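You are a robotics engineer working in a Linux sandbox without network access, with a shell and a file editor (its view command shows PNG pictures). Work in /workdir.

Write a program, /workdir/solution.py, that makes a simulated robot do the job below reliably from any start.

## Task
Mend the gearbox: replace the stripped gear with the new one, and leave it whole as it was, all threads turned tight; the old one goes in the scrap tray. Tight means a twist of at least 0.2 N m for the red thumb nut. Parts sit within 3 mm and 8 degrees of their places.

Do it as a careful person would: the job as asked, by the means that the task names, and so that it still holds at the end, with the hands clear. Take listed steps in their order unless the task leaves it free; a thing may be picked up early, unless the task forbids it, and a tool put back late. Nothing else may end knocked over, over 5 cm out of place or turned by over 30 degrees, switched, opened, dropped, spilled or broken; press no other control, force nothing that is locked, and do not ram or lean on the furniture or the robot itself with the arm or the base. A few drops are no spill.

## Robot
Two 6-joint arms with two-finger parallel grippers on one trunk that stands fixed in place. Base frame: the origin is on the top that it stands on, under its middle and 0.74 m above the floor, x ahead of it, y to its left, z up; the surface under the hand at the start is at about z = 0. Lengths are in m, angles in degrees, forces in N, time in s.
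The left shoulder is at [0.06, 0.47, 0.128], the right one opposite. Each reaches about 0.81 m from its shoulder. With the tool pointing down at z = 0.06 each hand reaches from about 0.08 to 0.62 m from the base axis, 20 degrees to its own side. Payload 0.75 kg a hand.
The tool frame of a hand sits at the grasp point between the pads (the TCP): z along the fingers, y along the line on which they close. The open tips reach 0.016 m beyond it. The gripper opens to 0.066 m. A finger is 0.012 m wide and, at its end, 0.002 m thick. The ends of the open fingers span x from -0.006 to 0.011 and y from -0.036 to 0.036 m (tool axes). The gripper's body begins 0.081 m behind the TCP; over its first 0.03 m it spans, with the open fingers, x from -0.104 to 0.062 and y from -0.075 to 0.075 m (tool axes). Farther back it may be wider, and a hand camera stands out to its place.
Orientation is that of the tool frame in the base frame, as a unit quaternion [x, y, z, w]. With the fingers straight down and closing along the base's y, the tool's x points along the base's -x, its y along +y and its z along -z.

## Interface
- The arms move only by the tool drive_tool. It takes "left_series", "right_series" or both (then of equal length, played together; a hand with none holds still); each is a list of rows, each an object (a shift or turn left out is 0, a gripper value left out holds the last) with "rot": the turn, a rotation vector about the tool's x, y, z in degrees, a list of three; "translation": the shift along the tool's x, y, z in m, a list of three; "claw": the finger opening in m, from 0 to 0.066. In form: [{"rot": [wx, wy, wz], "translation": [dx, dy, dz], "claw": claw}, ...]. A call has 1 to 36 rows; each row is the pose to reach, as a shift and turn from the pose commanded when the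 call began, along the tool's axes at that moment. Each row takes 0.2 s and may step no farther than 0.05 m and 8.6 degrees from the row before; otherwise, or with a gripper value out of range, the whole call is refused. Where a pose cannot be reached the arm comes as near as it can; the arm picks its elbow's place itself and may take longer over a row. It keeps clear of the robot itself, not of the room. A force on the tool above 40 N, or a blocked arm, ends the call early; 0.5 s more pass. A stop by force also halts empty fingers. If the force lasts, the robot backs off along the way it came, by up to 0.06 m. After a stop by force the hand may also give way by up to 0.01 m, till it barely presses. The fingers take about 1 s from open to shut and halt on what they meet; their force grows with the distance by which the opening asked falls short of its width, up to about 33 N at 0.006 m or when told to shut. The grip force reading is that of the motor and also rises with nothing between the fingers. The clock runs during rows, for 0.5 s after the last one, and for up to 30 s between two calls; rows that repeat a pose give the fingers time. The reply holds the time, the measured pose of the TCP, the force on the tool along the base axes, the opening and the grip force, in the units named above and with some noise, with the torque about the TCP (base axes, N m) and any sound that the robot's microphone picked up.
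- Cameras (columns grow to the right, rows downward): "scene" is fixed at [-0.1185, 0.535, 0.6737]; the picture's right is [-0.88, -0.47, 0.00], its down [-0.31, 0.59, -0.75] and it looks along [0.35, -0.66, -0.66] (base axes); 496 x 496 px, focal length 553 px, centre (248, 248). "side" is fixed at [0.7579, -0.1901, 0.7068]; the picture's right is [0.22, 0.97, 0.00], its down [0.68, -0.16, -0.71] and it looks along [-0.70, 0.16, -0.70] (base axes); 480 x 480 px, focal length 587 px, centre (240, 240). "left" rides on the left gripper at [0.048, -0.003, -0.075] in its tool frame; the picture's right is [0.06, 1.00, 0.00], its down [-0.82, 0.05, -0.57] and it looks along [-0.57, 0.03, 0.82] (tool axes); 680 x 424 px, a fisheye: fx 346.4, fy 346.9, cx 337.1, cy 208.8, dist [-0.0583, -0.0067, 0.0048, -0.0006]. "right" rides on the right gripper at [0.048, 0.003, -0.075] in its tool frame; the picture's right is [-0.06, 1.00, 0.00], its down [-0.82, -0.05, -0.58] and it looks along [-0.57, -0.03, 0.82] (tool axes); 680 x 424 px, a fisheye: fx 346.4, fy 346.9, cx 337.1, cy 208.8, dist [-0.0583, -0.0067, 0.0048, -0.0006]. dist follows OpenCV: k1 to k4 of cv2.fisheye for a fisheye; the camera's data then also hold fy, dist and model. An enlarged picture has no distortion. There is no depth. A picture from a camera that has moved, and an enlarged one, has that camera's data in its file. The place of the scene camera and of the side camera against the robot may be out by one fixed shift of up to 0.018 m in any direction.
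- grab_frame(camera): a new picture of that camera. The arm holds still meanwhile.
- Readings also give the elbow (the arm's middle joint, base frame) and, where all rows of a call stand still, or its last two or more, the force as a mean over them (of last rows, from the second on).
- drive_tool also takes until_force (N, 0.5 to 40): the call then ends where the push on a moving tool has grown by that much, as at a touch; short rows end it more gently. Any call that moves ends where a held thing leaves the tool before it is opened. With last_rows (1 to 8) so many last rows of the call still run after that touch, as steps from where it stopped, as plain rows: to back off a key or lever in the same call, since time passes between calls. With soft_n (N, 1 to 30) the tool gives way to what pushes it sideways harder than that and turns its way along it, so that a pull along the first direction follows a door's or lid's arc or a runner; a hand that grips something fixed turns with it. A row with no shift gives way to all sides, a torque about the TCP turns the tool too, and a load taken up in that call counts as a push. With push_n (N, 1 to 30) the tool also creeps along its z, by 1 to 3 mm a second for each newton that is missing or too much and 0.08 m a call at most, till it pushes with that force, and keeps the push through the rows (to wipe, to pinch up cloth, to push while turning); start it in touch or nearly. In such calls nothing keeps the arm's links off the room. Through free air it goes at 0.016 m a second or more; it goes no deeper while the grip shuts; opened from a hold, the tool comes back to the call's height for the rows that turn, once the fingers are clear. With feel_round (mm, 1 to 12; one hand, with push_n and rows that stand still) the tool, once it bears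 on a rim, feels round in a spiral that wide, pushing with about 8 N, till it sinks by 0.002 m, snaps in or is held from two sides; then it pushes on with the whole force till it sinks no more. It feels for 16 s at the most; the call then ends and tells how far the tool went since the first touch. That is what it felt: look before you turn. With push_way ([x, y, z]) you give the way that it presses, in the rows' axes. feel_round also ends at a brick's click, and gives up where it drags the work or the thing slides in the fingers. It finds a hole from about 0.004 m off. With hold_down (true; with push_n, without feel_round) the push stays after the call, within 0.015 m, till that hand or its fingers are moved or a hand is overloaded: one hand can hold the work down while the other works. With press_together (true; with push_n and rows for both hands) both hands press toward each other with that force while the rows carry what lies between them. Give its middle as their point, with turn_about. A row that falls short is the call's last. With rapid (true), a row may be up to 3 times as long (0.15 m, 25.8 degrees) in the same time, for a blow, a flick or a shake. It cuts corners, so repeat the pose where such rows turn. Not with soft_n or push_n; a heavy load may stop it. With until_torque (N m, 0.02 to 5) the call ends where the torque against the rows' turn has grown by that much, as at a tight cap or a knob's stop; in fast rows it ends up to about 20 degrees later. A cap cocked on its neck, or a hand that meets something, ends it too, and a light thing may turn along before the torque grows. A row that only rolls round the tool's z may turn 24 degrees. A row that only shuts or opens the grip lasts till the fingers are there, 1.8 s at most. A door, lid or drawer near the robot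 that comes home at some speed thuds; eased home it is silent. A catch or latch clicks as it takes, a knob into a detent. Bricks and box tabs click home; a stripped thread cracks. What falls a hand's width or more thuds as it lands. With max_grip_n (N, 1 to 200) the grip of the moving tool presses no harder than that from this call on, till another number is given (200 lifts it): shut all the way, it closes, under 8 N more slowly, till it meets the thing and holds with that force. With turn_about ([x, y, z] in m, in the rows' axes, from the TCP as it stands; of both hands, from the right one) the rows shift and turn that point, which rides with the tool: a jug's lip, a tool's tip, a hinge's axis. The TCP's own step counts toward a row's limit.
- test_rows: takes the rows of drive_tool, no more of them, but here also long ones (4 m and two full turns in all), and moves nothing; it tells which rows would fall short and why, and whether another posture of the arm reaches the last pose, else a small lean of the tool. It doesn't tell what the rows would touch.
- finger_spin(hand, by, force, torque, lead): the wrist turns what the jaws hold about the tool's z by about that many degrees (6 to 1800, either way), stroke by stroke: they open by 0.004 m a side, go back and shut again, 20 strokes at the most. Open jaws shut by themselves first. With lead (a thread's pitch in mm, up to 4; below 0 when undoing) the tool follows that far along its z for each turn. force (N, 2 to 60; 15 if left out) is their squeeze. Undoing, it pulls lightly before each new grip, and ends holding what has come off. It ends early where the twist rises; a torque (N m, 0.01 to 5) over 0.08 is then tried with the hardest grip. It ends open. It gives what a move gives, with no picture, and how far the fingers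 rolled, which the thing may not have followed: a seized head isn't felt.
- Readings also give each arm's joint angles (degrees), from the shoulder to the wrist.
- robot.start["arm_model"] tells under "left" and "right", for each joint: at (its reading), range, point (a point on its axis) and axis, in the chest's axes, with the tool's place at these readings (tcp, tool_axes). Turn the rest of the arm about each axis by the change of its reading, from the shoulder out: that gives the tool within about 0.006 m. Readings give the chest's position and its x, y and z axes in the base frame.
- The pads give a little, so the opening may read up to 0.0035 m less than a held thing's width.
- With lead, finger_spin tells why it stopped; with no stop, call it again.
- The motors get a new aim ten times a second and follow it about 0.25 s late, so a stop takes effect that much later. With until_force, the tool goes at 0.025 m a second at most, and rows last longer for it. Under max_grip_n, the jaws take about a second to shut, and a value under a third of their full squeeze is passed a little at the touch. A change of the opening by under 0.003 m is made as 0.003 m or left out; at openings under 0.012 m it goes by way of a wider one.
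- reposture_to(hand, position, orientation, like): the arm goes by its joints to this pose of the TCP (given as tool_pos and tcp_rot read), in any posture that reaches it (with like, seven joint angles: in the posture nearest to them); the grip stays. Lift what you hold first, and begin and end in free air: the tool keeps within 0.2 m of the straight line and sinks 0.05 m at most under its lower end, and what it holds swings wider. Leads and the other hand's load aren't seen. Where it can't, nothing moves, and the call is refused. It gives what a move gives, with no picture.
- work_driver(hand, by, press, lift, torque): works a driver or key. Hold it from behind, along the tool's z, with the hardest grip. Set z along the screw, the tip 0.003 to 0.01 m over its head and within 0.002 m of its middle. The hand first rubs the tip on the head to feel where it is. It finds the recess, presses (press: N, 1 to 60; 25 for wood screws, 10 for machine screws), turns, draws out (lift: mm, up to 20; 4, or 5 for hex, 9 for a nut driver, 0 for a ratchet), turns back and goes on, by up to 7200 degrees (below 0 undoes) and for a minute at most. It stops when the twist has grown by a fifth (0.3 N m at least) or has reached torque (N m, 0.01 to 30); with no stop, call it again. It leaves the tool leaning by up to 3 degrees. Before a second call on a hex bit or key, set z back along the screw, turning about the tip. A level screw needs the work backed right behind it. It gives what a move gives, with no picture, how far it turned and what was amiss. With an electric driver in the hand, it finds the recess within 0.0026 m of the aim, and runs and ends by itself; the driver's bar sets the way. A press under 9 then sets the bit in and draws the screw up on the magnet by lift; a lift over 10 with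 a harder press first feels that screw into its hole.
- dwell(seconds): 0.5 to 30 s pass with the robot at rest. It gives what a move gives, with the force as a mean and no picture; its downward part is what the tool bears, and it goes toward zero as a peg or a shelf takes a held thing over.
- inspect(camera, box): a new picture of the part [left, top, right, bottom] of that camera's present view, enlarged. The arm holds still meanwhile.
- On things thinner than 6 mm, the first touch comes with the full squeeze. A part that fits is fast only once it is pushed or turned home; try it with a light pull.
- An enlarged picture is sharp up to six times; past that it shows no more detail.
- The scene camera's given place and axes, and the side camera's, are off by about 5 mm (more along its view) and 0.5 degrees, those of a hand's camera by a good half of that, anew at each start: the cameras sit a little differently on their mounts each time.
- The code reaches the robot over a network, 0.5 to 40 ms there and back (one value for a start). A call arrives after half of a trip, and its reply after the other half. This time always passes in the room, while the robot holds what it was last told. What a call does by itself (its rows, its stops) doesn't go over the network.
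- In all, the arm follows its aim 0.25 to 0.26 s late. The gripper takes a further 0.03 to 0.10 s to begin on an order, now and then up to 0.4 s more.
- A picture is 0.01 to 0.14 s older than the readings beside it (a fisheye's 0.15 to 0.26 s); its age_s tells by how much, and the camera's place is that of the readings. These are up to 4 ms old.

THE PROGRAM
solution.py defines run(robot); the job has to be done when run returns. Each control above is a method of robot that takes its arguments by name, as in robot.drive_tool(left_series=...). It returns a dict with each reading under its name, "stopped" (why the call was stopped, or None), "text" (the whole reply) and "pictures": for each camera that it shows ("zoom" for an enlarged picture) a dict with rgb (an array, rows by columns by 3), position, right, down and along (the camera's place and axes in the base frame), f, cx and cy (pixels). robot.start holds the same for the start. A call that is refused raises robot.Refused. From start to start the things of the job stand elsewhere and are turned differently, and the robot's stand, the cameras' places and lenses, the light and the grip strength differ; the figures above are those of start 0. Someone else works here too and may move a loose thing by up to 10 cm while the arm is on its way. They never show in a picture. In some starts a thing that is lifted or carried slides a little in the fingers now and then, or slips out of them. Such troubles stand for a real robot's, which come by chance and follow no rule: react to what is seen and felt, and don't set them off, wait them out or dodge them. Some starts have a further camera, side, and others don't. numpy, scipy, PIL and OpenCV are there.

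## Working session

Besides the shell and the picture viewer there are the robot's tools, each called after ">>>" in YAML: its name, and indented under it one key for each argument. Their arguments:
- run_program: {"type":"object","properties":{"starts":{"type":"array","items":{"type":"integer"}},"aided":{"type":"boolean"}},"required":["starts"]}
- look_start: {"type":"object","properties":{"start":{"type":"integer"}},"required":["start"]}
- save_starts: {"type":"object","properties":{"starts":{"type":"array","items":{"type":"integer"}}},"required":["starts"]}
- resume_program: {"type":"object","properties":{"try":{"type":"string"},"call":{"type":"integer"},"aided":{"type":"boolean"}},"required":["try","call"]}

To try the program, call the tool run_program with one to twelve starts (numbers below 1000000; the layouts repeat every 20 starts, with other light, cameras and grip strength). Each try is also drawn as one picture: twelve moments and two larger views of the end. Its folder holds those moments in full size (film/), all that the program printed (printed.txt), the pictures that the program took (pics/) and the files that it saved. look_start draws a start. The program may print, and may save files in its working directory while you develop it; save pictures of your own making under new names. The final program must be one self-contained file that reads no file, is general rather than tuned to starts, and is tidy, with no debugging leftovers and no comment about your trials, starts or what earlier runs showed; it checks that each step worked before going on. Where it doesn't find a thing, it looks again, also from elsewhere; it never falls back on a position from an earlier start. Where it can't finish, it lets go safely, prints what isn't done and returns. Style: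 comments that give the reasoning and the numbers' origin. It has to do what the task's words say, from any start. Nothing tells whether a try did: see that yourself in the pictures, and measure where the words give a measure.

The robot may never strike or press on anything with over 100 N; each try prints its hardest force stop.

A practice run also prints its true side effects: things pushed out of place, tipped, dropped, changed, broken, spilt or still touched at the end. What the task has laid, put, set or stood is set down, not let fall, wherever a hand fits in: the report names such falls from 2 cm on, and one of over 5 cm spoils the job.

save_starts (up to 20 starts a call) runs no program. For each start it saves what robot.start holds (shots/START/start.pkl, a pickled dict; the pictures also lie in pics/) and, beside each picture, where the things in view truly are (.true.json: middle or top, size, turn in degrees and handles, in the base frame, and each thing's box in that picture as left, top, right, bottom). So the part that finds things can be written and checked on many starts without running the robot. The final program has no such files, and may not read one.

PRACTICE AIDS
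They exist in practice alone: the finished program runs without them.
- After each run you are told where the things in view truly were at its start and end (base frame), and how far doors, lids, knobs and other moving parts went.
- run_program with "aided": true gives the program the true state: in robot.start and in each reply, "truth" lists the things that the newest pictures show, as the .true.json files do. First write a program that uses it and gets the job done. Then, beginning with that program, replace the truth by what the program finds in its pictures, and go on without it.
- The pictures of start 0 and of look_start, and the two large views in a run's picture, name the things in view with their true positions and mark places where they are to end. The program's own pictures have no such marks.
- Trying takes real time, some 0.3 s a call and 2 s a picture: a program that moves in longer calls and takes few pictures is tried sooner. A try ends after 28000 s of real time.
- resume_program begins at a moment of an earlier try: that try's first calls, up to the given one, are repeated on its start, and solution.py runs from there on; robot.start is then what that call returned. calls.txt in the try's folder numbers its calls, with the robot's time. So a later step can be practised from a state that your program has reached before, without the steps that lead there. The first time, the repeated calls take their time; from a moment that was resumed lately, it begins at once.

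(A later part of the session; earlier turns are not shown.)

View /tmp/m.png

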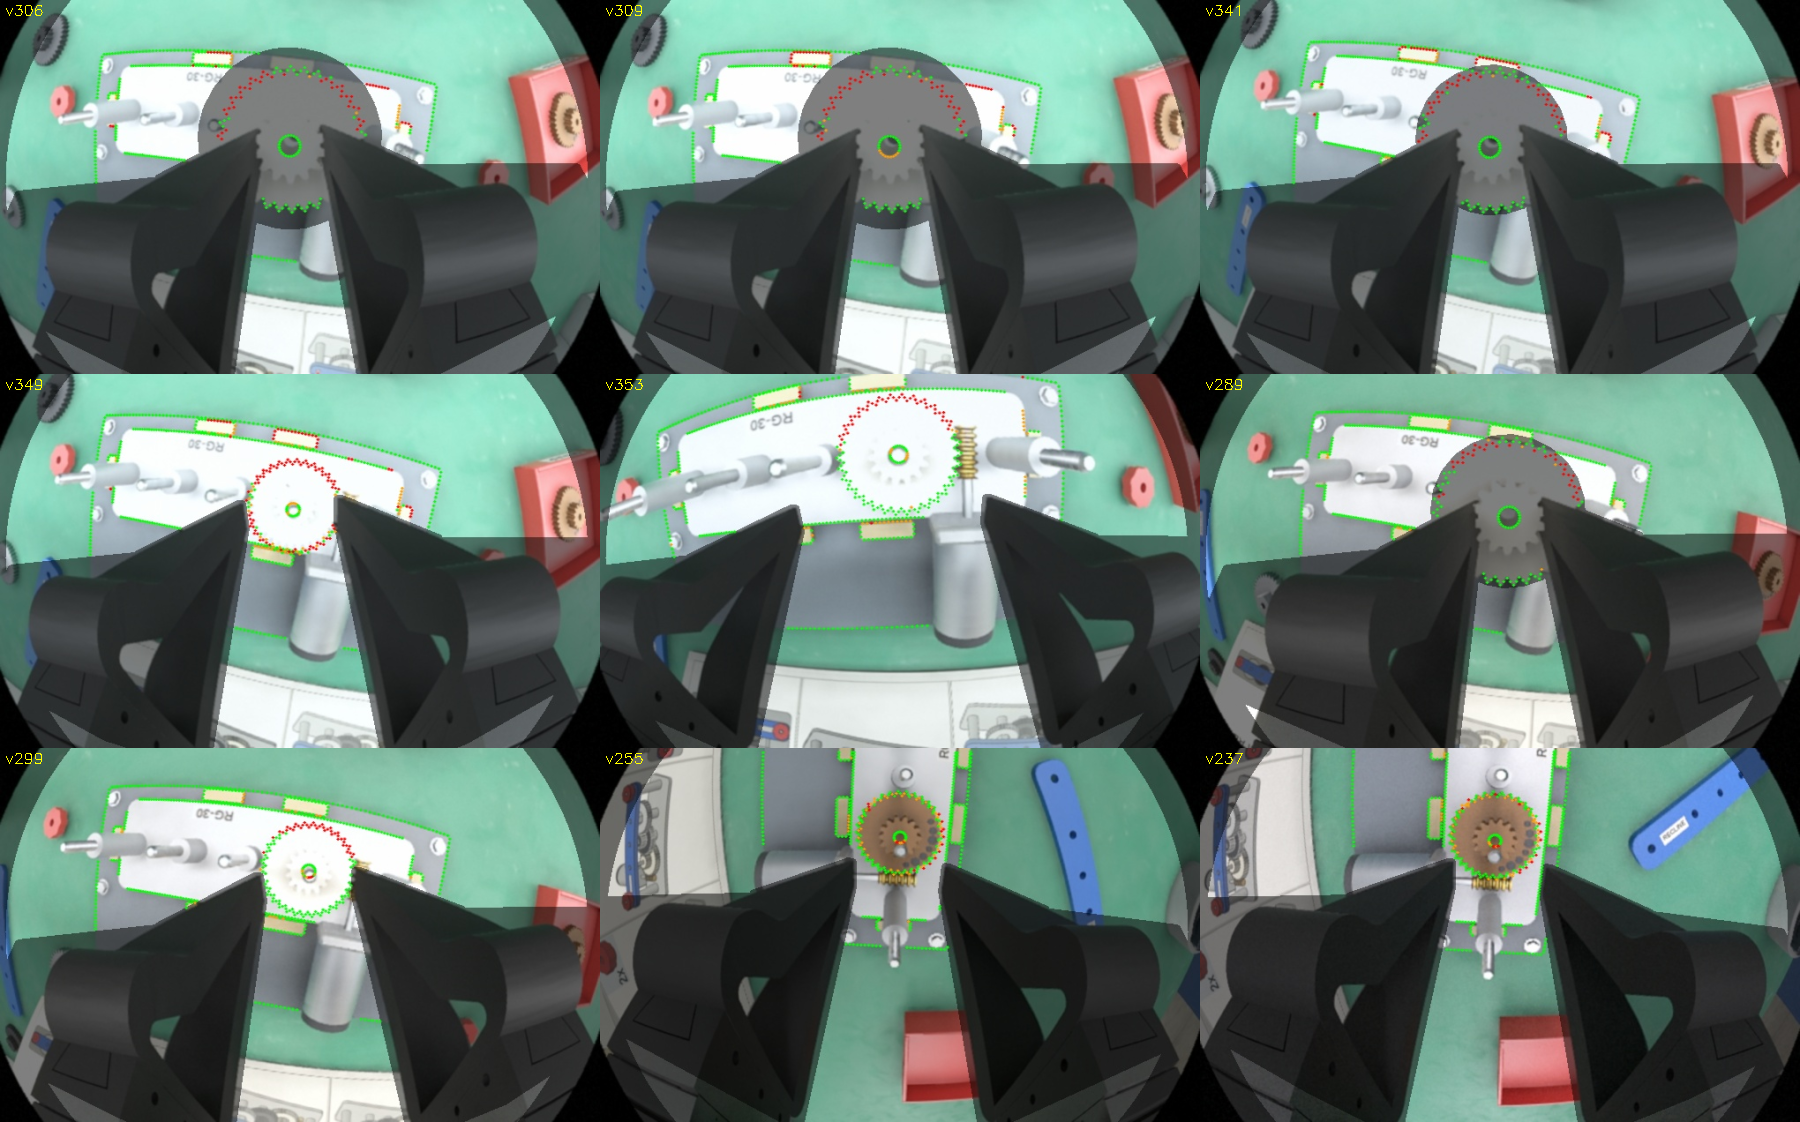

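```bash
cd /workdir/dev; ls; wc -l src/*; cat build.sh; cat full.py; cat mksab.sh
```

```text
an1.py
an2.py
an3.py
ba0.py
ba1.py
base0.py
build.sh
dbg.py
drop.py
e1.py
e10.py
e11.py
e12.py
e13.py
e2.py
e3.py
e4.py
e5.py
e6.py
e7.py
e8.py
e9.py
ed.py
fall.py
fing.py
fing2.py
fing3.py
full.py
geo.py
hv.py
hx.py
kin.py
last.sh
mksab.sh
mont.py
moved.py
mv.py
old
plan.py
plot.py
sab.py
src
t1.py
t2.py
tl.sh
xlib.py
   134 src/10_geometry.py
   219 src/20_view.py
   223 src/30_models.py
   232 src/50_arm.py
   404 src/60_sight.py
   264 src/70_plan.py
   590 src/80_job.py
  2066 total
#!/bin/bash
# build.sh [experiment.py [checkpoint.pkl]]: sources + experiment -> solution.py
cd /workdir; cat dev/src/*.py > solution.py
if [ -n "$1" ]; then cat dev/hx.py >> solution.py
 if [ -n "$2" ]; then python3 -c "import base64,zlib,sys;print('BLOB=%r'%base64.b64encode(zlib.compress(open('$2','rb').read())).decode())" >> solution.py; else echo "BLOB=None" >> solution.py; fi
 cat $1 >> solution.py; fi
python3 -m py_compile solution.py && rm -rf __pycache__
import sys, traceback, builtins
STOP=globals().get('STOP',0)
def run(robot):
    log=open('log.txt','w',buffering=1)
    if BLOB: robot,M=restore(robot,BLOB)
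    else: robot=Counted(robot); M=Mender(robot)
    def say(*a): builtins.print('[%d %.0f]'%(robot.n,robot.clock),*a,file=log)
    def shout(*a): say(*a); builtins.print('[%d]'%robot.n,*a)
    globals()['say']=say; globals()['print']=lambda *a: None if a[0].startswith('Trouble') else say(*a)
    views=[]
    if globals().get('sabotage'): sabotage(robot,M,say)
    def flush(keep=0):
        while len(views)>keep:
            n,v=views.pop(0); cv2.imwrite('v%03d.jpg'%n,draw(v,1.0))
            builtins.print('     v%03d'%n,v.arm.side,[(round(float(f.share),2),f.met) for f in v.fits],file=log)
    pic=Arm.picture
    def picture(a):
        flush(4 if len(M.steps)==14 else 0); v=pic(a); views.append((robot.n,v)); return v
    Arm.picture=picture
    for name in ('take','set_down','put_on','straddle','search','hand_over'):
        def wrap(name,f):
            def g(s,part,*a,**k):
                flush(); say(name,part.name,part.hand and part.hand.side); return f(s,part,*a,**k)
            g.__name__=name; return g
        setattr(Mender,name,wrap(name,getattr(Mender,name)))
    init=Trouble.__init__
    def tinit(s,m): shout('TROUBLE',m); Exception.__init__(s,m)
    Trouble.__init__=tinit
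    class Stop(Exception): pass
    def stage(s):
        flush(); checkpoint(robot,'%02d'%(14-len(s.steps)),s)
        if 14-len(s.steps)==STOP: raise Stop()
    Mender.stage=stage
    t0=time.process_time()
    try:
        M.mend(); builtins.print('DONE' if not M.steps else 'GAVE UP '+M.steps[0][0])
        if M.steps: checkpoint(robot,'end',M); M.give_up()
    except Stop: pass
    except Exception: shout(traceback.format_exc()[-700:]); checkpoint(robot,'end',M)
    flush(); builtins.print('cpu',round(time.process_time()-t0))
    pickle.dump(LOG,open('moves.pkl','wb'))
    g=M.ground; cv2.imwrite('map.png',np.dstack([g.heights*900,g.ever_bare*150,g.now_bare*60])[::-1,::-1].astype('uint8'))
#!/bin/bash
# mksab.sh chance seed [ck]
(echo "CHANCE=$1; SEED=$2"; cat /workdir/dev/sab.py /workdir/dev/full.py) > /tmp/sabfull.py; /workdir/dev/build.sh /tmp/sabfull.py $3
```

```bash
cd /workdir/dev; cat src/80_job.py
```

```text
# ---------------------------------------------------------------- the job

# A nut runs 6.2 turns, at 1 mm each, between the thread's start and the bridge.
THREAD_TURNS, THREAD_START = 6.2, BRIDGE_TOP + 0.006
# The twist to reach, over the joints' friction: well above the 0.2 N m asked, and below the 0.55 at which the pads slip.
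TIGHT = 0.34
TRIES = 8  # for each step
SURE = 0.8  # a fallen part counts as found when the shares of its outline that pictures show add up to this


class Mender(Planner):
    """The steps of the job. Each checks its result and raises Trouble where it failed."""

    def __init__(self, robot):
        super().__init__(robot)
        self.robot, self.resting = robot, set()
        self.steps = self.plan_steps()

    # ------------------------------------------------------------ moving and looking

    def travel(self, arm, goal, opening=None):
        """Takes a hand to a pose, after the other has made room."""
        for other in self.arms:
            if other is not arm:
                self.rest(other)
        self.resting.discard(arm)
        self.cross(arm, goal, opening)

    def cross(self, arm, goal, opening):
        # Until the bench is mapped, the hands stay as high as they began.
        way = self.way_to(arm, goal, opening, HEADROOM if self.found else 0.22)
        if way is None:
            self.bad_poses.append(goal)
            raise Trouble(f"there is no free way for the {arm.side} hand")
        up, across, down = way
        if norm(up[-1] - up[0]) > DEG:
            arm.follow(up[1:], touching=True, rest=0)
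            self.check(arm)
        if not arm.aim_known:
            arm.restate_aim()
        arm.follow(np.vstack([across[1:], down[1:]]), claw=None if opening is None or abs(opening - arm.width) < 0.002 else opening)
        if not arm.stopped and norm(gap(goal, arm.tool)[:3]) > 0.015:
            arm.aim_known, arm.stopped = False, "fell short of its place"
        self.check(arm)

    def rest(self, arm):
        """Parks a hand straight ahead of its shoulder, out of the other's reach."""
        if arm not in self.resting:
            self.cross(arm, frame(hand_turn(0), arm.chain.shoulder + (0.2, -0.03 * arm.sign, 0.13)), None)
            self.resting.add(arm)

    def check(self, arm):
        """Raises Trouble if the hand has lost its load or its last move was cut short."""
        load = self.load(arm)
        if load and arm.width < load.model.across - 0.006:
            load.lose(arm.tool[:2, 3])
            raise Trouble(f"the {load.name} slipped out of the fingers")
        if arm.stopped:
            self.bad_poses.append(arm.goal)
            raise Trouble(f"the {arm.side} hand {arm.stopped}")

    def look(self, arm):
        """Takes a picture and updates the load's pose in the fingers, the calibration and the map from it."""
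        view, load = arm.picture(), self.load(arm)
        self.check(arm)
        if load:
            upright = load.in_hand[:3, 2]
            view.load_seen = self.sight_load(view, load)
            if upright @ load.in_hand[:3, 2] < np.cos(4 * DEG):
                raise Trouble(f"the {load.name} has tipped in the fingers")  # the hand needs another pose for it
            for solid in load.model.solids:
                view.hide(carry(self.pose_of(load), skin([solid])), 3 if view.load_seen else 20)
        view.gearbox_seen = self.sight_gearbox(view)
        self.ground.take_in(view)
        return view

    def overlook(self, arm, side=0.21):
        """Poses high up whose pictures together cover this arm's half of the bench, each a strip above the fingers."""
        for lean in (-14, 5, 24):
            turn = hand_turn(0, lean * DEG)
            yield frame(turn, (0.2, side * arm.sign, 0.49) + arm.chain.hand * turn[:, 2])

    # ------------------------------------------------------------ finding things

    def survey(self):
        """Finds the gearbox, calibrates both arms on it, maps the bench and finds the tray and the new gear."""
        views = []
        for side in (0.21, 0.15, 0.3):
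            for arm in self.arms:
                for pose in self.overlook(arm, side):
                    self.cross(arm, pose, 0.066)
                    views.append(arm.picture())
                    self.sight_fingers(views[-1])
            for view in views:
                self.place_camera(view)
            if self.discover_gearbox(views):
                break
        else:
            raise Trouble("the gearbox was not found")
        for view in views:
            self.place_camera(view)
            self.sight_gearbox(view) or self.discover_gearbox([view])
        self.map_bench(views)
        for arm in self.arms:
            sightings = 0
            for distance, yaw in ((0.25, 0), (0.19, 60), (0.19, -60), (0.22, 30), (0.22, -30)):
                pose = self.vantage(arm, carry(self.gearbox(), (0, 0.03 * arm.sign, 0.03)), distance, yaw * DEG)
                if pose is not None and sightings < 3:
                    self.travel(arm, pose)
                    views.append(arm.picture())
                    self.sight_fingers(views[-1])
                    sightings += self.sight_gearbox(views[-1]) or self.discover_gearbox(views[-1:])
            if not sightings:
                raise Trouble(f"the {arm.side} camera does not make out the gearbox")
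        self.map_bench(views)

    def map_bench(self, views):
        self.ground.forget()
        for view in views:
            self.place_camera(view)
            self.ground.take_in(view)
        for part in (self.tray, self.new):
            finds = [find for view in views for find in self.suspects(view, part) if find.score > 0.45]
            part.pose = max(finds, key=lambda find: find.score).pose if finds else None
        self.ground.raise_unknown([(pose, TRAY.plan if solids is TRAY.solids else solids) for pose, solids in self.bodies()])

    def nearest_first(self, point):
        return sorted(self.arms, key=lambda arm: norm(arm.chain.shoulder - point))

    def look_at(self, point, distance, yaw, lean=5 * DEG):
        """A picture of a point, by the nearer hand that can take it; None if neither can."""
        for arm in self.nearest_first(point):
            pose = self.vantage(arm, point, distance, yaw, lean)
            if pose is not None:
                return self.look_from(arm, pose)
        return None

    def look_from(self, arm, pose):
        """A picture from that pose, or None if the hand does not get there: a search goes on without it."""
        try:
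            self.travel(arm, pose, None if self.load(arm) else 0.066)
            return self.look(arm)
        except Trouble as trouble:
            print(f"Trouble: {trouble}.")
            return None

    def wide_views(self, point):
        """Pictures of a place from three sides, then of the whole bench."""
        yield from filter(None, (self.look_at(point, 0.3, yaw * DEG) for yaw in (0, 90, -90)))
        yield from filter(None, (self.look_from(arm, pose) for arm in self.nearest_first(point) for pose in self.overlook(arm)))

    def leads(self, part, point):
        """Where a lost part may lie: the likely places as each picture shows them, and at last the doubtful ones."""
        doubtful = []
        for view in self.wide_views(point):
            finds = self.suspects(view, part, HEIGHTS[:1] if part is self.tray else HEIGHTS)
            yield from (find for find in finds if find.score > 0.6)
            doubtful += finds
        yield from sorted(doubtful, key=lambda find: 2 * norm(find.middle - point) - find.score)[:40]

    def search(self, part):
        """Looks for a part that is not where it was thought to be."""
        point = np.r_[self.gearbox()[:2, 3] if part.near is None else part.near, 0]
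        if part.seat is not None and norm((self.gearbox() @ part.seat)[:2, 3] - point[:2]) < 0.08 and self.find_on_seat(part):
            return
        tried = []
        for lead in self.leads(part, point):
            if part is self.tray:
                part.pose = lead.pose
                return
            if all(norm(np.cross(lead.middle - old.middle, old.sight)) > 0.02 for old in tried):
                if self.examine(part, lead):
                    return
                tried.append(lead)
        raise Trouble(f"the {part.name} was not found")

    def examine(self, part, lead):
        """Looks closely, from three sides, at a place where a lost part may be. Says whether it is, and notes how it lies."""
        kind, finds = part.kind, []
        distance, sides = (0.22, (0, 180, 30)) if kind is BRIDGE else (0.15, (0, 120, -120))  # the bridge fits only across the picture
        yaws = list(yaw_of(lead.pose) + np.radians(sides))
        while yaws:
            yaw = yaws.pop(0)
            view = self.look_at(lead.middle, distance, yaw, -25 * DEG)
            match = view and (lead._replace(middle=finds[-1].middle) if finds else self.same_suspect(view, part, lead))
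            lead, find = match or lead, match and self.sight_fallen(view, part, match)
            if find:
                if not finds and find.score < SURE:
                    yaws += [yaw + 30 * DEG, yaw - 30 * DEG]  # a wheel on edge shows its face to one side only
                finds.append(find)
        agree = lambda a, b: norm(a.middle - b.middle) < 0.01 and a.pose[:3, 2] @ b.pose[:3, 2] > np.cos(15 * DEG)
        support = lambda group: sum(find.score for find in group)
        group = max(([b for b in finds if agree(a, b)] for a in finds), key=support, default=[])
        if support(group) < SURE:
            return False
        # A picture tells a place three times as well across its line of sight as along it.
        weights = [np.eye(3) - 0.9 * np.outer(find.sight, find.sight) for find in group]
        middle = np.linalg.solve(sum(weights), sum(weight @ find.middle for weight, find in zip(weights, group)))
        pose = frame(max(group, key=lambda find: find.score).pose[:3, :3], middle) @ flat(0, 0, -kind.height / 2)
        part.upturned = tilt_of(pose) > 100 * DEG
        part.pose = levelled(turned_over(kind, pose) if part.upturned else pose)
        if tilt_of(part.pose) < DEG and part.pose[2, 3] < 0.003:
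            part.pose[2, 3] = 0  # it lies flat on the mat
        return True

    def find_on_seat(self, part):
        """A part that slips out over its shaft or stud slides back down it."""
        view = self.look_at((self.gearbox() @ part.seat)[:3, 3], 0.14, 0)
        if view:
            part.seated = True
            part.seated = self.sight_part(view, part, 0.002, 0.008) is not None
        return part.seated

    def mislay(self, part):
        part.lose(self.pose_of(part)[:2, 3])
        raise Trouble(f"the {part.name} is not where it was")

    # ------------------------------------------------------------ taking and putting

    def clear_height(self, part):
        """How far over its grip the hand is clear of a part and of the pin that it sits on."""
        return max(part.model.height + 0.02, (part.kind.pin_top + 0.01 - part.seat[2, 3]) * part.seated)

    def take(self, part, goals):
        """Picks a part up, with a grip that suits where it is to go."""
        plan = self.choose_grip(part, goals(part)) or self.choose_grip(part, self.parking_sites(part))
        if plan is None:
            self.bad_poses.clear()
            if tilt_of(self.pose_of(part)) > 60 * DEG:  # on edge, it may be easier to get at from its other face
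                part.pose, part.upturned = turned_over(part.kind, part.pose), not part.upturned
            raise Trouble(f"no hand can take the {part.name}")
        (arm, tool), model, planned = plan, part.model, self.pose_of(part)
        opening = model.across + SPARE_OPENING
        self.travel(arm, backed(tool, self.clear_height(part)), opening)
        pose = self.sight_part(self.look(arm), part, *((0.002, 0.008) if part.seated else (0.010, 0)))
        if pose is None:
            self.mislay(part)
        if not part.seated:
            part.pose = pose
        twist = wrapped(yaw_of(pose) - yaw_of(planned)) if model is BRIDGE else 0
        if abs(twist) > 10 * DEG:
            raise Trouble("the bridge lies the other way round")
        tool = flat(*pose[:3, 3], twist) @ flat(*-planned[:3, 3]) @ tool
        above = backed(tool, model.height - model.tip_height + 0.004)
        arm.line(above, 0.01)
        arm.settle(above, 0.0012)
        if not arm.stopped:
            arm.line(tool, 0.005, touching=True)
        if norm(gap(tool, arm.tool)[:3]) < 0.005:
            arm.settle(tool, 0.001, 4)
        if arm.stopped or norm(gap(tool, arm.tool)[:3]) > 0.003:
            self.bad_poses.append(tool)
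            raise Trouble(f"the fingers do not get down round the {part.name}")
        arm.grip(0)
        if abs(arm.width - model.across) > 0.003:
            arm.grip(opening)
            self.bad_poses.append(tool)
            raise Trouble(f"the fingers missed the {part.name}")
        was_seated = part.seated
        self.hold(arm, part, pose)
        if was_seated:
            self.draw_off(part)

    def hold(self, arm, part, pose):
        """Notes that the fingers have shut on a part at that pose. The pads square it up between them."""
        closing, axis = arm.tool[:3, 1], pose[:3, 2]
        pose = nudged(pose, np.r_[0, 0, 0, np.cross(closing, axis) * (closing @ axis)])
        part.hand, part.seated, part.in_hand = arm, False, inverse(arm.tool) @ pose

    def hand_over(self, part):
        """Rights a held part that is upside down: the other hand takes it by its far face."""
        giver, kind = part.hand, part.kind
        taker = next(arm for arm in self.arms if arm is not giver)
        plan = self.choose_meeting(part, taker)
        if plan is None:
            self.set_down(part, self.parking_sites)
            raise Trouble(f"the {part.name} cannot be handed over with this grip")
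        (offer, grip), opening = plan, kind.across + SPARE_OPENING
        self.travel(giver, offer)
        self.sight_load(giver.picture(), part)
        pose = turned_over(kind, self.pose_of(part))
        self.resting.discard(taker)
        self.cross(taker, pose @ grip @ frame(at=-STAND_OFF * UP), opening)
        for distance in (0.025, 0):
            view = taker.picture()
            pose = self.sight_offered(view, kind, pose)
            if pose is None:
                break
            goal = pose @ grip @ frame(at=-distance * UP)
            taker.line(goal, 0.006)
            taker.settle(goal, 0.0012)
            if taker.stopped or norm(gap(goal, taker.tool)[:3]) > 0.003:
                break
        else:
            taker.grip(0)
        if abs(taker.width - kind.across) > 0.003:
            taker.grip(opening)
            taker.line(taker.tool @ frame(at=-STAND_OFF * UP), 0.01, touching=True)
            self.bad_poses.append(offer)
            raise Trouble(f"the {taker.side} hand did not get hold of the {part.name}")
        giver.grip(part.model.across + SPARE_OPENING)
        part.upturned = False
        self.hold(taker, part, label_ahead(view, pose) if kind is BRIDGE else pose)
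        giver.line(giver.tool @ frame(at=-STAND_OFF * UP), 0.01, touching=True)

    def draw_off(self, part):
        """Lifts a part off its shaft or studs, after a light pull has shown that it is free."""
        arm, start = part.hand, part.hand.tool
        arm.line(raised(start, 0.006 + 2 * arm.give()), 0.002, touching=True)
        self.check(arm)
        if arm.tool[2, 3] - start[2, 3] < 0.003:
            arm.line(start, 0.003, touching=True)
            self.let_go(part, True)
            raise Trouble(f"the {part.name} is still fast")
        arm.line(raised(start, part.model.pin_top + 0.008 - part.seat[2, 3]), 0.004, touching=True, rest=0)
        self.check(arm)

    def lower(self, part, over, bottom):
        """Leads the held part down until it stands, pushing harder only where it sticks. Gives its height.

        over(height) is the tool's pose with the part's underside at that height.
        """
        arm, pushes = part.hand, 1
        height = lambda: self.pose_of(part)[2, 3]
        arm.line(over(bottom + 0.001), 0.004, touching=True)
        for _ in range(8):
            self.check(arm)
            if arm.force[2] > 25:  # more than the joints' friction accounts for
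                break
            before, give = height(), arm.give()
            arm.line(over(before - pushes * give), 0.002, touching=True, rest=1)
            if before - height() < 0.35 * give:
                pushes += 1
                if height() < bottom + 0.0015 or pushes > 3:
                    break
        self.check(arm)
        say("   lowered", mm(height() - bottom), arm.force)  # DEV
        return height()

    def let_go(self, part, seated):
        """Opens the fingers and lifts them clear."""
        arm, pose = part.hand, self.pose_of(part)
        arm.grip(part.model.across + SPARE_OPENING)
        part.hand, part.seated, part.pose = None, seated, flat(*pose[:3, 3], yaw_of(pose))
        arm.line(raised(arm.tool, self.clear_height(part)), 0.008, touching=True)

    def set_down(self, part, goals):
        """Stands the held part on the mat or in the tray."""
        arm, site = part.hand, self.choose_site(part, goals(part))
        if site is None:
            self.bad_poses.clear()
            if goals == self.tray_sites:
                self.set_down(part, self.parking_sites)
            raise Trouble(f"the {part.name} cannot be set down with this grip")
        over = lambda height: raised(site, height - site[2, 3]) @ inverse(part.in_hand)
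        self.travel(arm, over(0.1))  # from this high, the camera sees past the load to its place
        view = self.look(arm)
        if goals == self.tray_sites:
            pose = self.sight_part(view, self.tray, 0.012)
            if pose is None:
                self.mislay(self.tray)
            site[:2, 3] += pose[:2, 3] - self.tray.pose[:2, 3]
            self.tray.pose = flat(*pose[:2, 3], 0, yaw_of(pose))
        elif not self.ground.looks_bare(view, site, part.model):
            self.bad_spots.append(site[:2, 3])
            raise Trouble(f"the place for the {part.name} is taken")
        arm.line(over(site[2, 3] + 0.04), rest=0)
        self.check(arm)
        arm.line(over(site[2, 3] + 0.012), 0.005, touching=True, rest=0)
        self.check(arm)
        if self.lower(part, over, site[2, 3]) > site[2, 3] + 0.005:
            self.bad_spots.append(site[:2, 3])
            raise Trouble(f"something is under the {part.name}")
        self.let_go(part, False)
        part.pose[2, 3] = site[2, 3]
        pose = self.sight_part(self.look(arm), part)
        if pose is None:
            self.mislay(part)
        part.pose = pose

    def put_on(self, part):
        """Threads the held part onto its shaft or studs and leads it down to its seat."""
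        arm, model = part.hand, part.model
        site = self.choose_site(part, self.seat_sites(part))
        if site is None:
            self.set_down(part, self.parking_sites)
            raise Trouble(f"the {part.name} needs another grip")
        local = inverse(self.gearbox()) @ site
        over = lambda height: self.gearbox() @ raised(local, height - local[2, 3]) @ inverse(part.in_hand)
        self.travel(arm, over(model.pin_top + 0.012))
        for _ in range(5):
            view = self.look(arm)
            if view.load_seen:
                arm.line(over(model.pin_top + 0.003), 0.005)
                arm.settle(over(model.pin_top + 0.003), 0.0007)
                self.check(arm)
                # The chamfers lead the part in from about 2.5 mm off. If it stands on the pin's end, it stays high.
                arm.line(over(model.pin_top - 0.003 - 2 * arm.give()), 0.002, touching=True)
                self.check(arm)
                say("   caught", mm(self.pose_of(part)[2, 3] - model.pin_top), arm.force, view.gearbox_seen)  # DEV
                if self.pose_of(part)[2, 3] < model.pin_top - 0.0035:
                    break
            arm.line(over(model.pin_top + 0.008), 0.004)
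        else:
            self.set_down(part, self.parking_sites)
            raise Trouble(f"the {part.name} does not go on")
        bottom = THREAD_START if model is NUT else local[2, 3]
        if self.lower(part, over, bottom) > bottom + 0.008:
            self.bad_poses.append(arm.tool)
            arm.line(over(model.pin_top + 0.008), 0.004, touching=True)
            raise Trouble(f"the {part.name} sticks on its way down")
        self.let_go(part, True)
        pose = self.sight_part(self.look(arm), part, 0.002, 0.008)
        if pose is None:
            self.mislay(part)
        if pose[2, 3] > bottom + 0.003:
            raise Trouble(f"the {part.name} is not down on its seat")

    def bring(self, part, goals):
        """Takes a part from wherever it is and puts it on one of the goals."""
        if goals == self.tray_sites and self.tray.pose is None:
            self.search(self.tray)
        if self.pose_of(part) is None:
            self.search(part)
            if part.seated and goals == self.seat_sites:
                return
        if part.upturned and goals != self.tray_sites:
            if not part.hand:
                self.take(part, self.parking_sites)
            self.hand_over(part)
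            if goals == self.seat_sites:
                self.set_down(part, self.parking_sites)  # a grip taken in the air is too rough for threading
        if not part.hand:
            self.take(part, goals)
        if goals == self.seat_sites:
            self.put_on(part)
        else:
            self.set_down(part, goals)

    # ------------------------------------------------------------ the thumb nuts

    def straddle(self, nut):
        """Brings the open fingers round a nut. Gives the arm, its poses through a stroke, and the nut's height."""
        arm, tools = self.choose_strokes(nut)
        planned, middle = self.gearbox(), len(tools) // 2
        self.travel(arm, raised(tools[middle], 0.03), NUT.across + SPARE_OPENING)
        pose = self.sight_part(self.look(arm), nut, 0.002, 0.008)
        if pose is None:
            self.mislay(nut)
        tools = self.gearbox() @ inverse(planned) @ tools
        arm.line(raised(tools[middle], 0.02), 0.01)
        arm.settle(raised(tools[middle], 0.02), 0.0012)
        arm.line(tools[middle], 0.005)
        arm.settle(tools[middle])
        self.check(arm)
        self.belief.loosen("case", [0.0005, 0.0005, 0.2 * DEG])  # the twist will shift the case between its blocks
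        return arm, tools, pose[2, 3]

    def swing(self, arm, tools, holding):
        """Turns the hand about the stud through these poses, holding the nut or open, and checks that it stayed on it."""
        width = NUT.across + SPARE_OPENING * (not holding)
        claw = None if abs(arm.width - width) < 0.004 else 0 if holding else width
        path = arm.joints_for(tools)
        if tilt_of(tools[0] @ frame(hand_turn(0))) < 1.5 * DEG:
            # An upright hand only rolls, which may go three times as fast. Open, it first makes good what the thread has dragged it.
            stand = (arm.q if holding or norm(gap(tools[-1], arm.tool)[:3]) < 0.0015 else path[-1])[:5]
            path = [np.r_[stand, roll] for roll in (arm.q[5], path[-1, 5])]
        arm.follow(path, touching=holding, rest=int(not holding), claw=claw)
        if not holding and norm(gap(tools[-1], arm.tool)[:3]) > 0.003:
            arm.settle(tools[-1], 0.0015, 3)
        self.check(arm)
        if abs(arm.width - width) > 0.003 or norm(gap(tools[-1], arm.tool)[:3]) > 0.006:
            self.leave_nut(arm)
            raise Trouble("the fingers came off the nut")

    def leave_nut(self, arm):
        arm.grip(NUT.across + SPARE_OPENING)
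        arm.line(raised(arm.tool, 0.03), 0.008, touching=True)

    def take_off(self, nut):
        if nut.seated:
            arm, tools, _ = self.straddle(nut)
            self.swing(arm, tools[len(tools) // 2::-1], False)
            # Off the thread a nut just spins, so spare turns do no harm.
            for _ in range(int(np.ceil((THREAD_TURNS + 0.8) * len(TURNS) / (len(tools) - 1)))):
                self.swing(arm, tools[1:], True)
                self.swing(arm, tools[-2::-1], False)
            self.leave_nut(arm)
            pose = self.sight_part(self.look(arm), nut, 0.002, 0.008)
            if pose is not None and pose[2, 3] < THREAD_START - 0.003:
                raise Trouble(f"the {nut.name} has not come up its thread")
        self.bring(nut, self.parking_sites)

    def fasten(self, nut):
        free = 0
        if not nut.seated:
            self.bring(nut, self.seat_sites)
            free = THREAD_TURNS - 0.7
        arm, tools, _ = self.straddle(nut)
        self.swing(arm, tools[len(tools) // 2:], False)
        tight = self.screw_down(arm, tools[::-1], free)
        self.leave_nut(arm)
        pose = self.sight_part(self.look(arm), nut, 0.002, 0.008)
        if not tight or pose is None or pose[2, 3] > BRIDGE_TOP + 0.003:
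            raise Trouble(f"the {nut.name} is not tight on the bridge")

    def screw_down(self, arm, tools, free):
        """Turns the nut stroke by stroke, the first `free` turns without a pause. Says whether it got tight."""
        # What the reading shows with the nut running free; a lean brings more joints' friction into it.
        friction = 0.05 + 0.22 * np.sin(tilt_of(tools[0] @ frame(hand_turn(0))))
        last, at, turned, twists = len(tools) - 1, 0, 0, [0]
        while turned < (THREAD_TURNS + 2) * len(TURNS):
            if at == last:
                self.swing(arm, tools[-2::-1], False)
                at = 0
            # On the bridge the twist grows by 0.011 N m a degree: 22 degrees at a time cannot overshoot, and 7.5 find the mark.
            steps = min(last if turned + last <= free * len(TURNS) else 3 if twists[-1] < 0.1 else 1, last - at)
            self.swing(arm, tools[at + 1:at + 1 + steps], True)
            at, turned = at + steps, turned + steps
            twists.append(arm.torque[2] - friction)
            say("   twist", turned * 7.5, round(twists[-1], 2), mm(arm.width), mm(gap(arm.tool, tools[at])[:3]))  # DEV
            # Either the mark is reached, or the pads slip short of it but above what is asked.
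            if twists[-1] > TIGHT and twists[-2] > 0.1 or len(twists) > 8 and np.median(twists[-8:]) > 0.24:
                return True
        return False

    # ------------------------------------------------------------ the whole

    def withdraw(self):
        for arm in self.arms:
            self.rest(arm)

    def plan_steps(self):
        """The job as (description, action, arguments). The gears overlap, so they come off from the top and go back from the bottom."""
        stack = [self.bridge, self.output, self.middle]
        return [("find the gearbox", self.survey, ())] \
            + [(f"take the {nut.name} off", self.take_off, (nut,)) for nut in self.nuts] \
            + [(f"take the {part.name} off", self.bring, (part, self.parking_sites)) for part in stack] \
            + [("put the stripped gear in the scrap tray", self.bring, (self.old, self.tray_sites))] \
            + [(f"put the {part.name} on", self.bring, (part, self.seat_sites)) for part in [self.new] + stack[::-1]] \
            + [(f"screw the {nut.name} tight", self.fasten, (nut,)) for nut in self.nuts] \
            + [("draw the hands clear", self.withdraw, ())]

    def persist(self, action, arguments=()):
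        """Runs an action, and takes it up again from wherever a mishap leaves it. Says whether it got done."""
        for _ in range(TRIES):
            try:
                action(*arguments)
                self.bad_poses.clear()
                return True
            except (Trouble, self.robot.Refused) as trouble:
                print(f"Trouble: {trouble}.")
        return False

    def mend(self):
        while self.steps and self.persist(*self.steps[0][1:]):
            self.steps.pop(0)
            self.stage()  # DEV

    def free_hands(self):
        for part in self.parts:
            if part.hand:
                self.set_down(part, self.parking_sites)

    def lay_down(self, part):
        """The last resort for a held part: straight down, 6 mm at a time, until it bears on something."""
        arm, before = part.hand, np.inf
        while before - arm.tool[2, 3] > 0.002:
            before = arm.tool[2, 3]
            arm.line(raised(arm.tool, -0.006), touching=True)
        self.let_go(part, False)

    def give_up(self):
        if not self.persist(self.free_hands):
            for part in self.parts:
                if part.hand:
                    self.persist(self.lay_down, (part,))
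        self.persist(self.withdraw)
        print("Not done: " + "; ".join(step[0] for step in self.steps[:-1] or self.steps) + ".")


def run(robot):
    mender = Mender(robot)
    mender.mend()
    if mender.steps:
        mender.give_up()
    else:
        print("The gearbox has its new gear and is shut tight; the stripped gear is in the scrap tray.")
```

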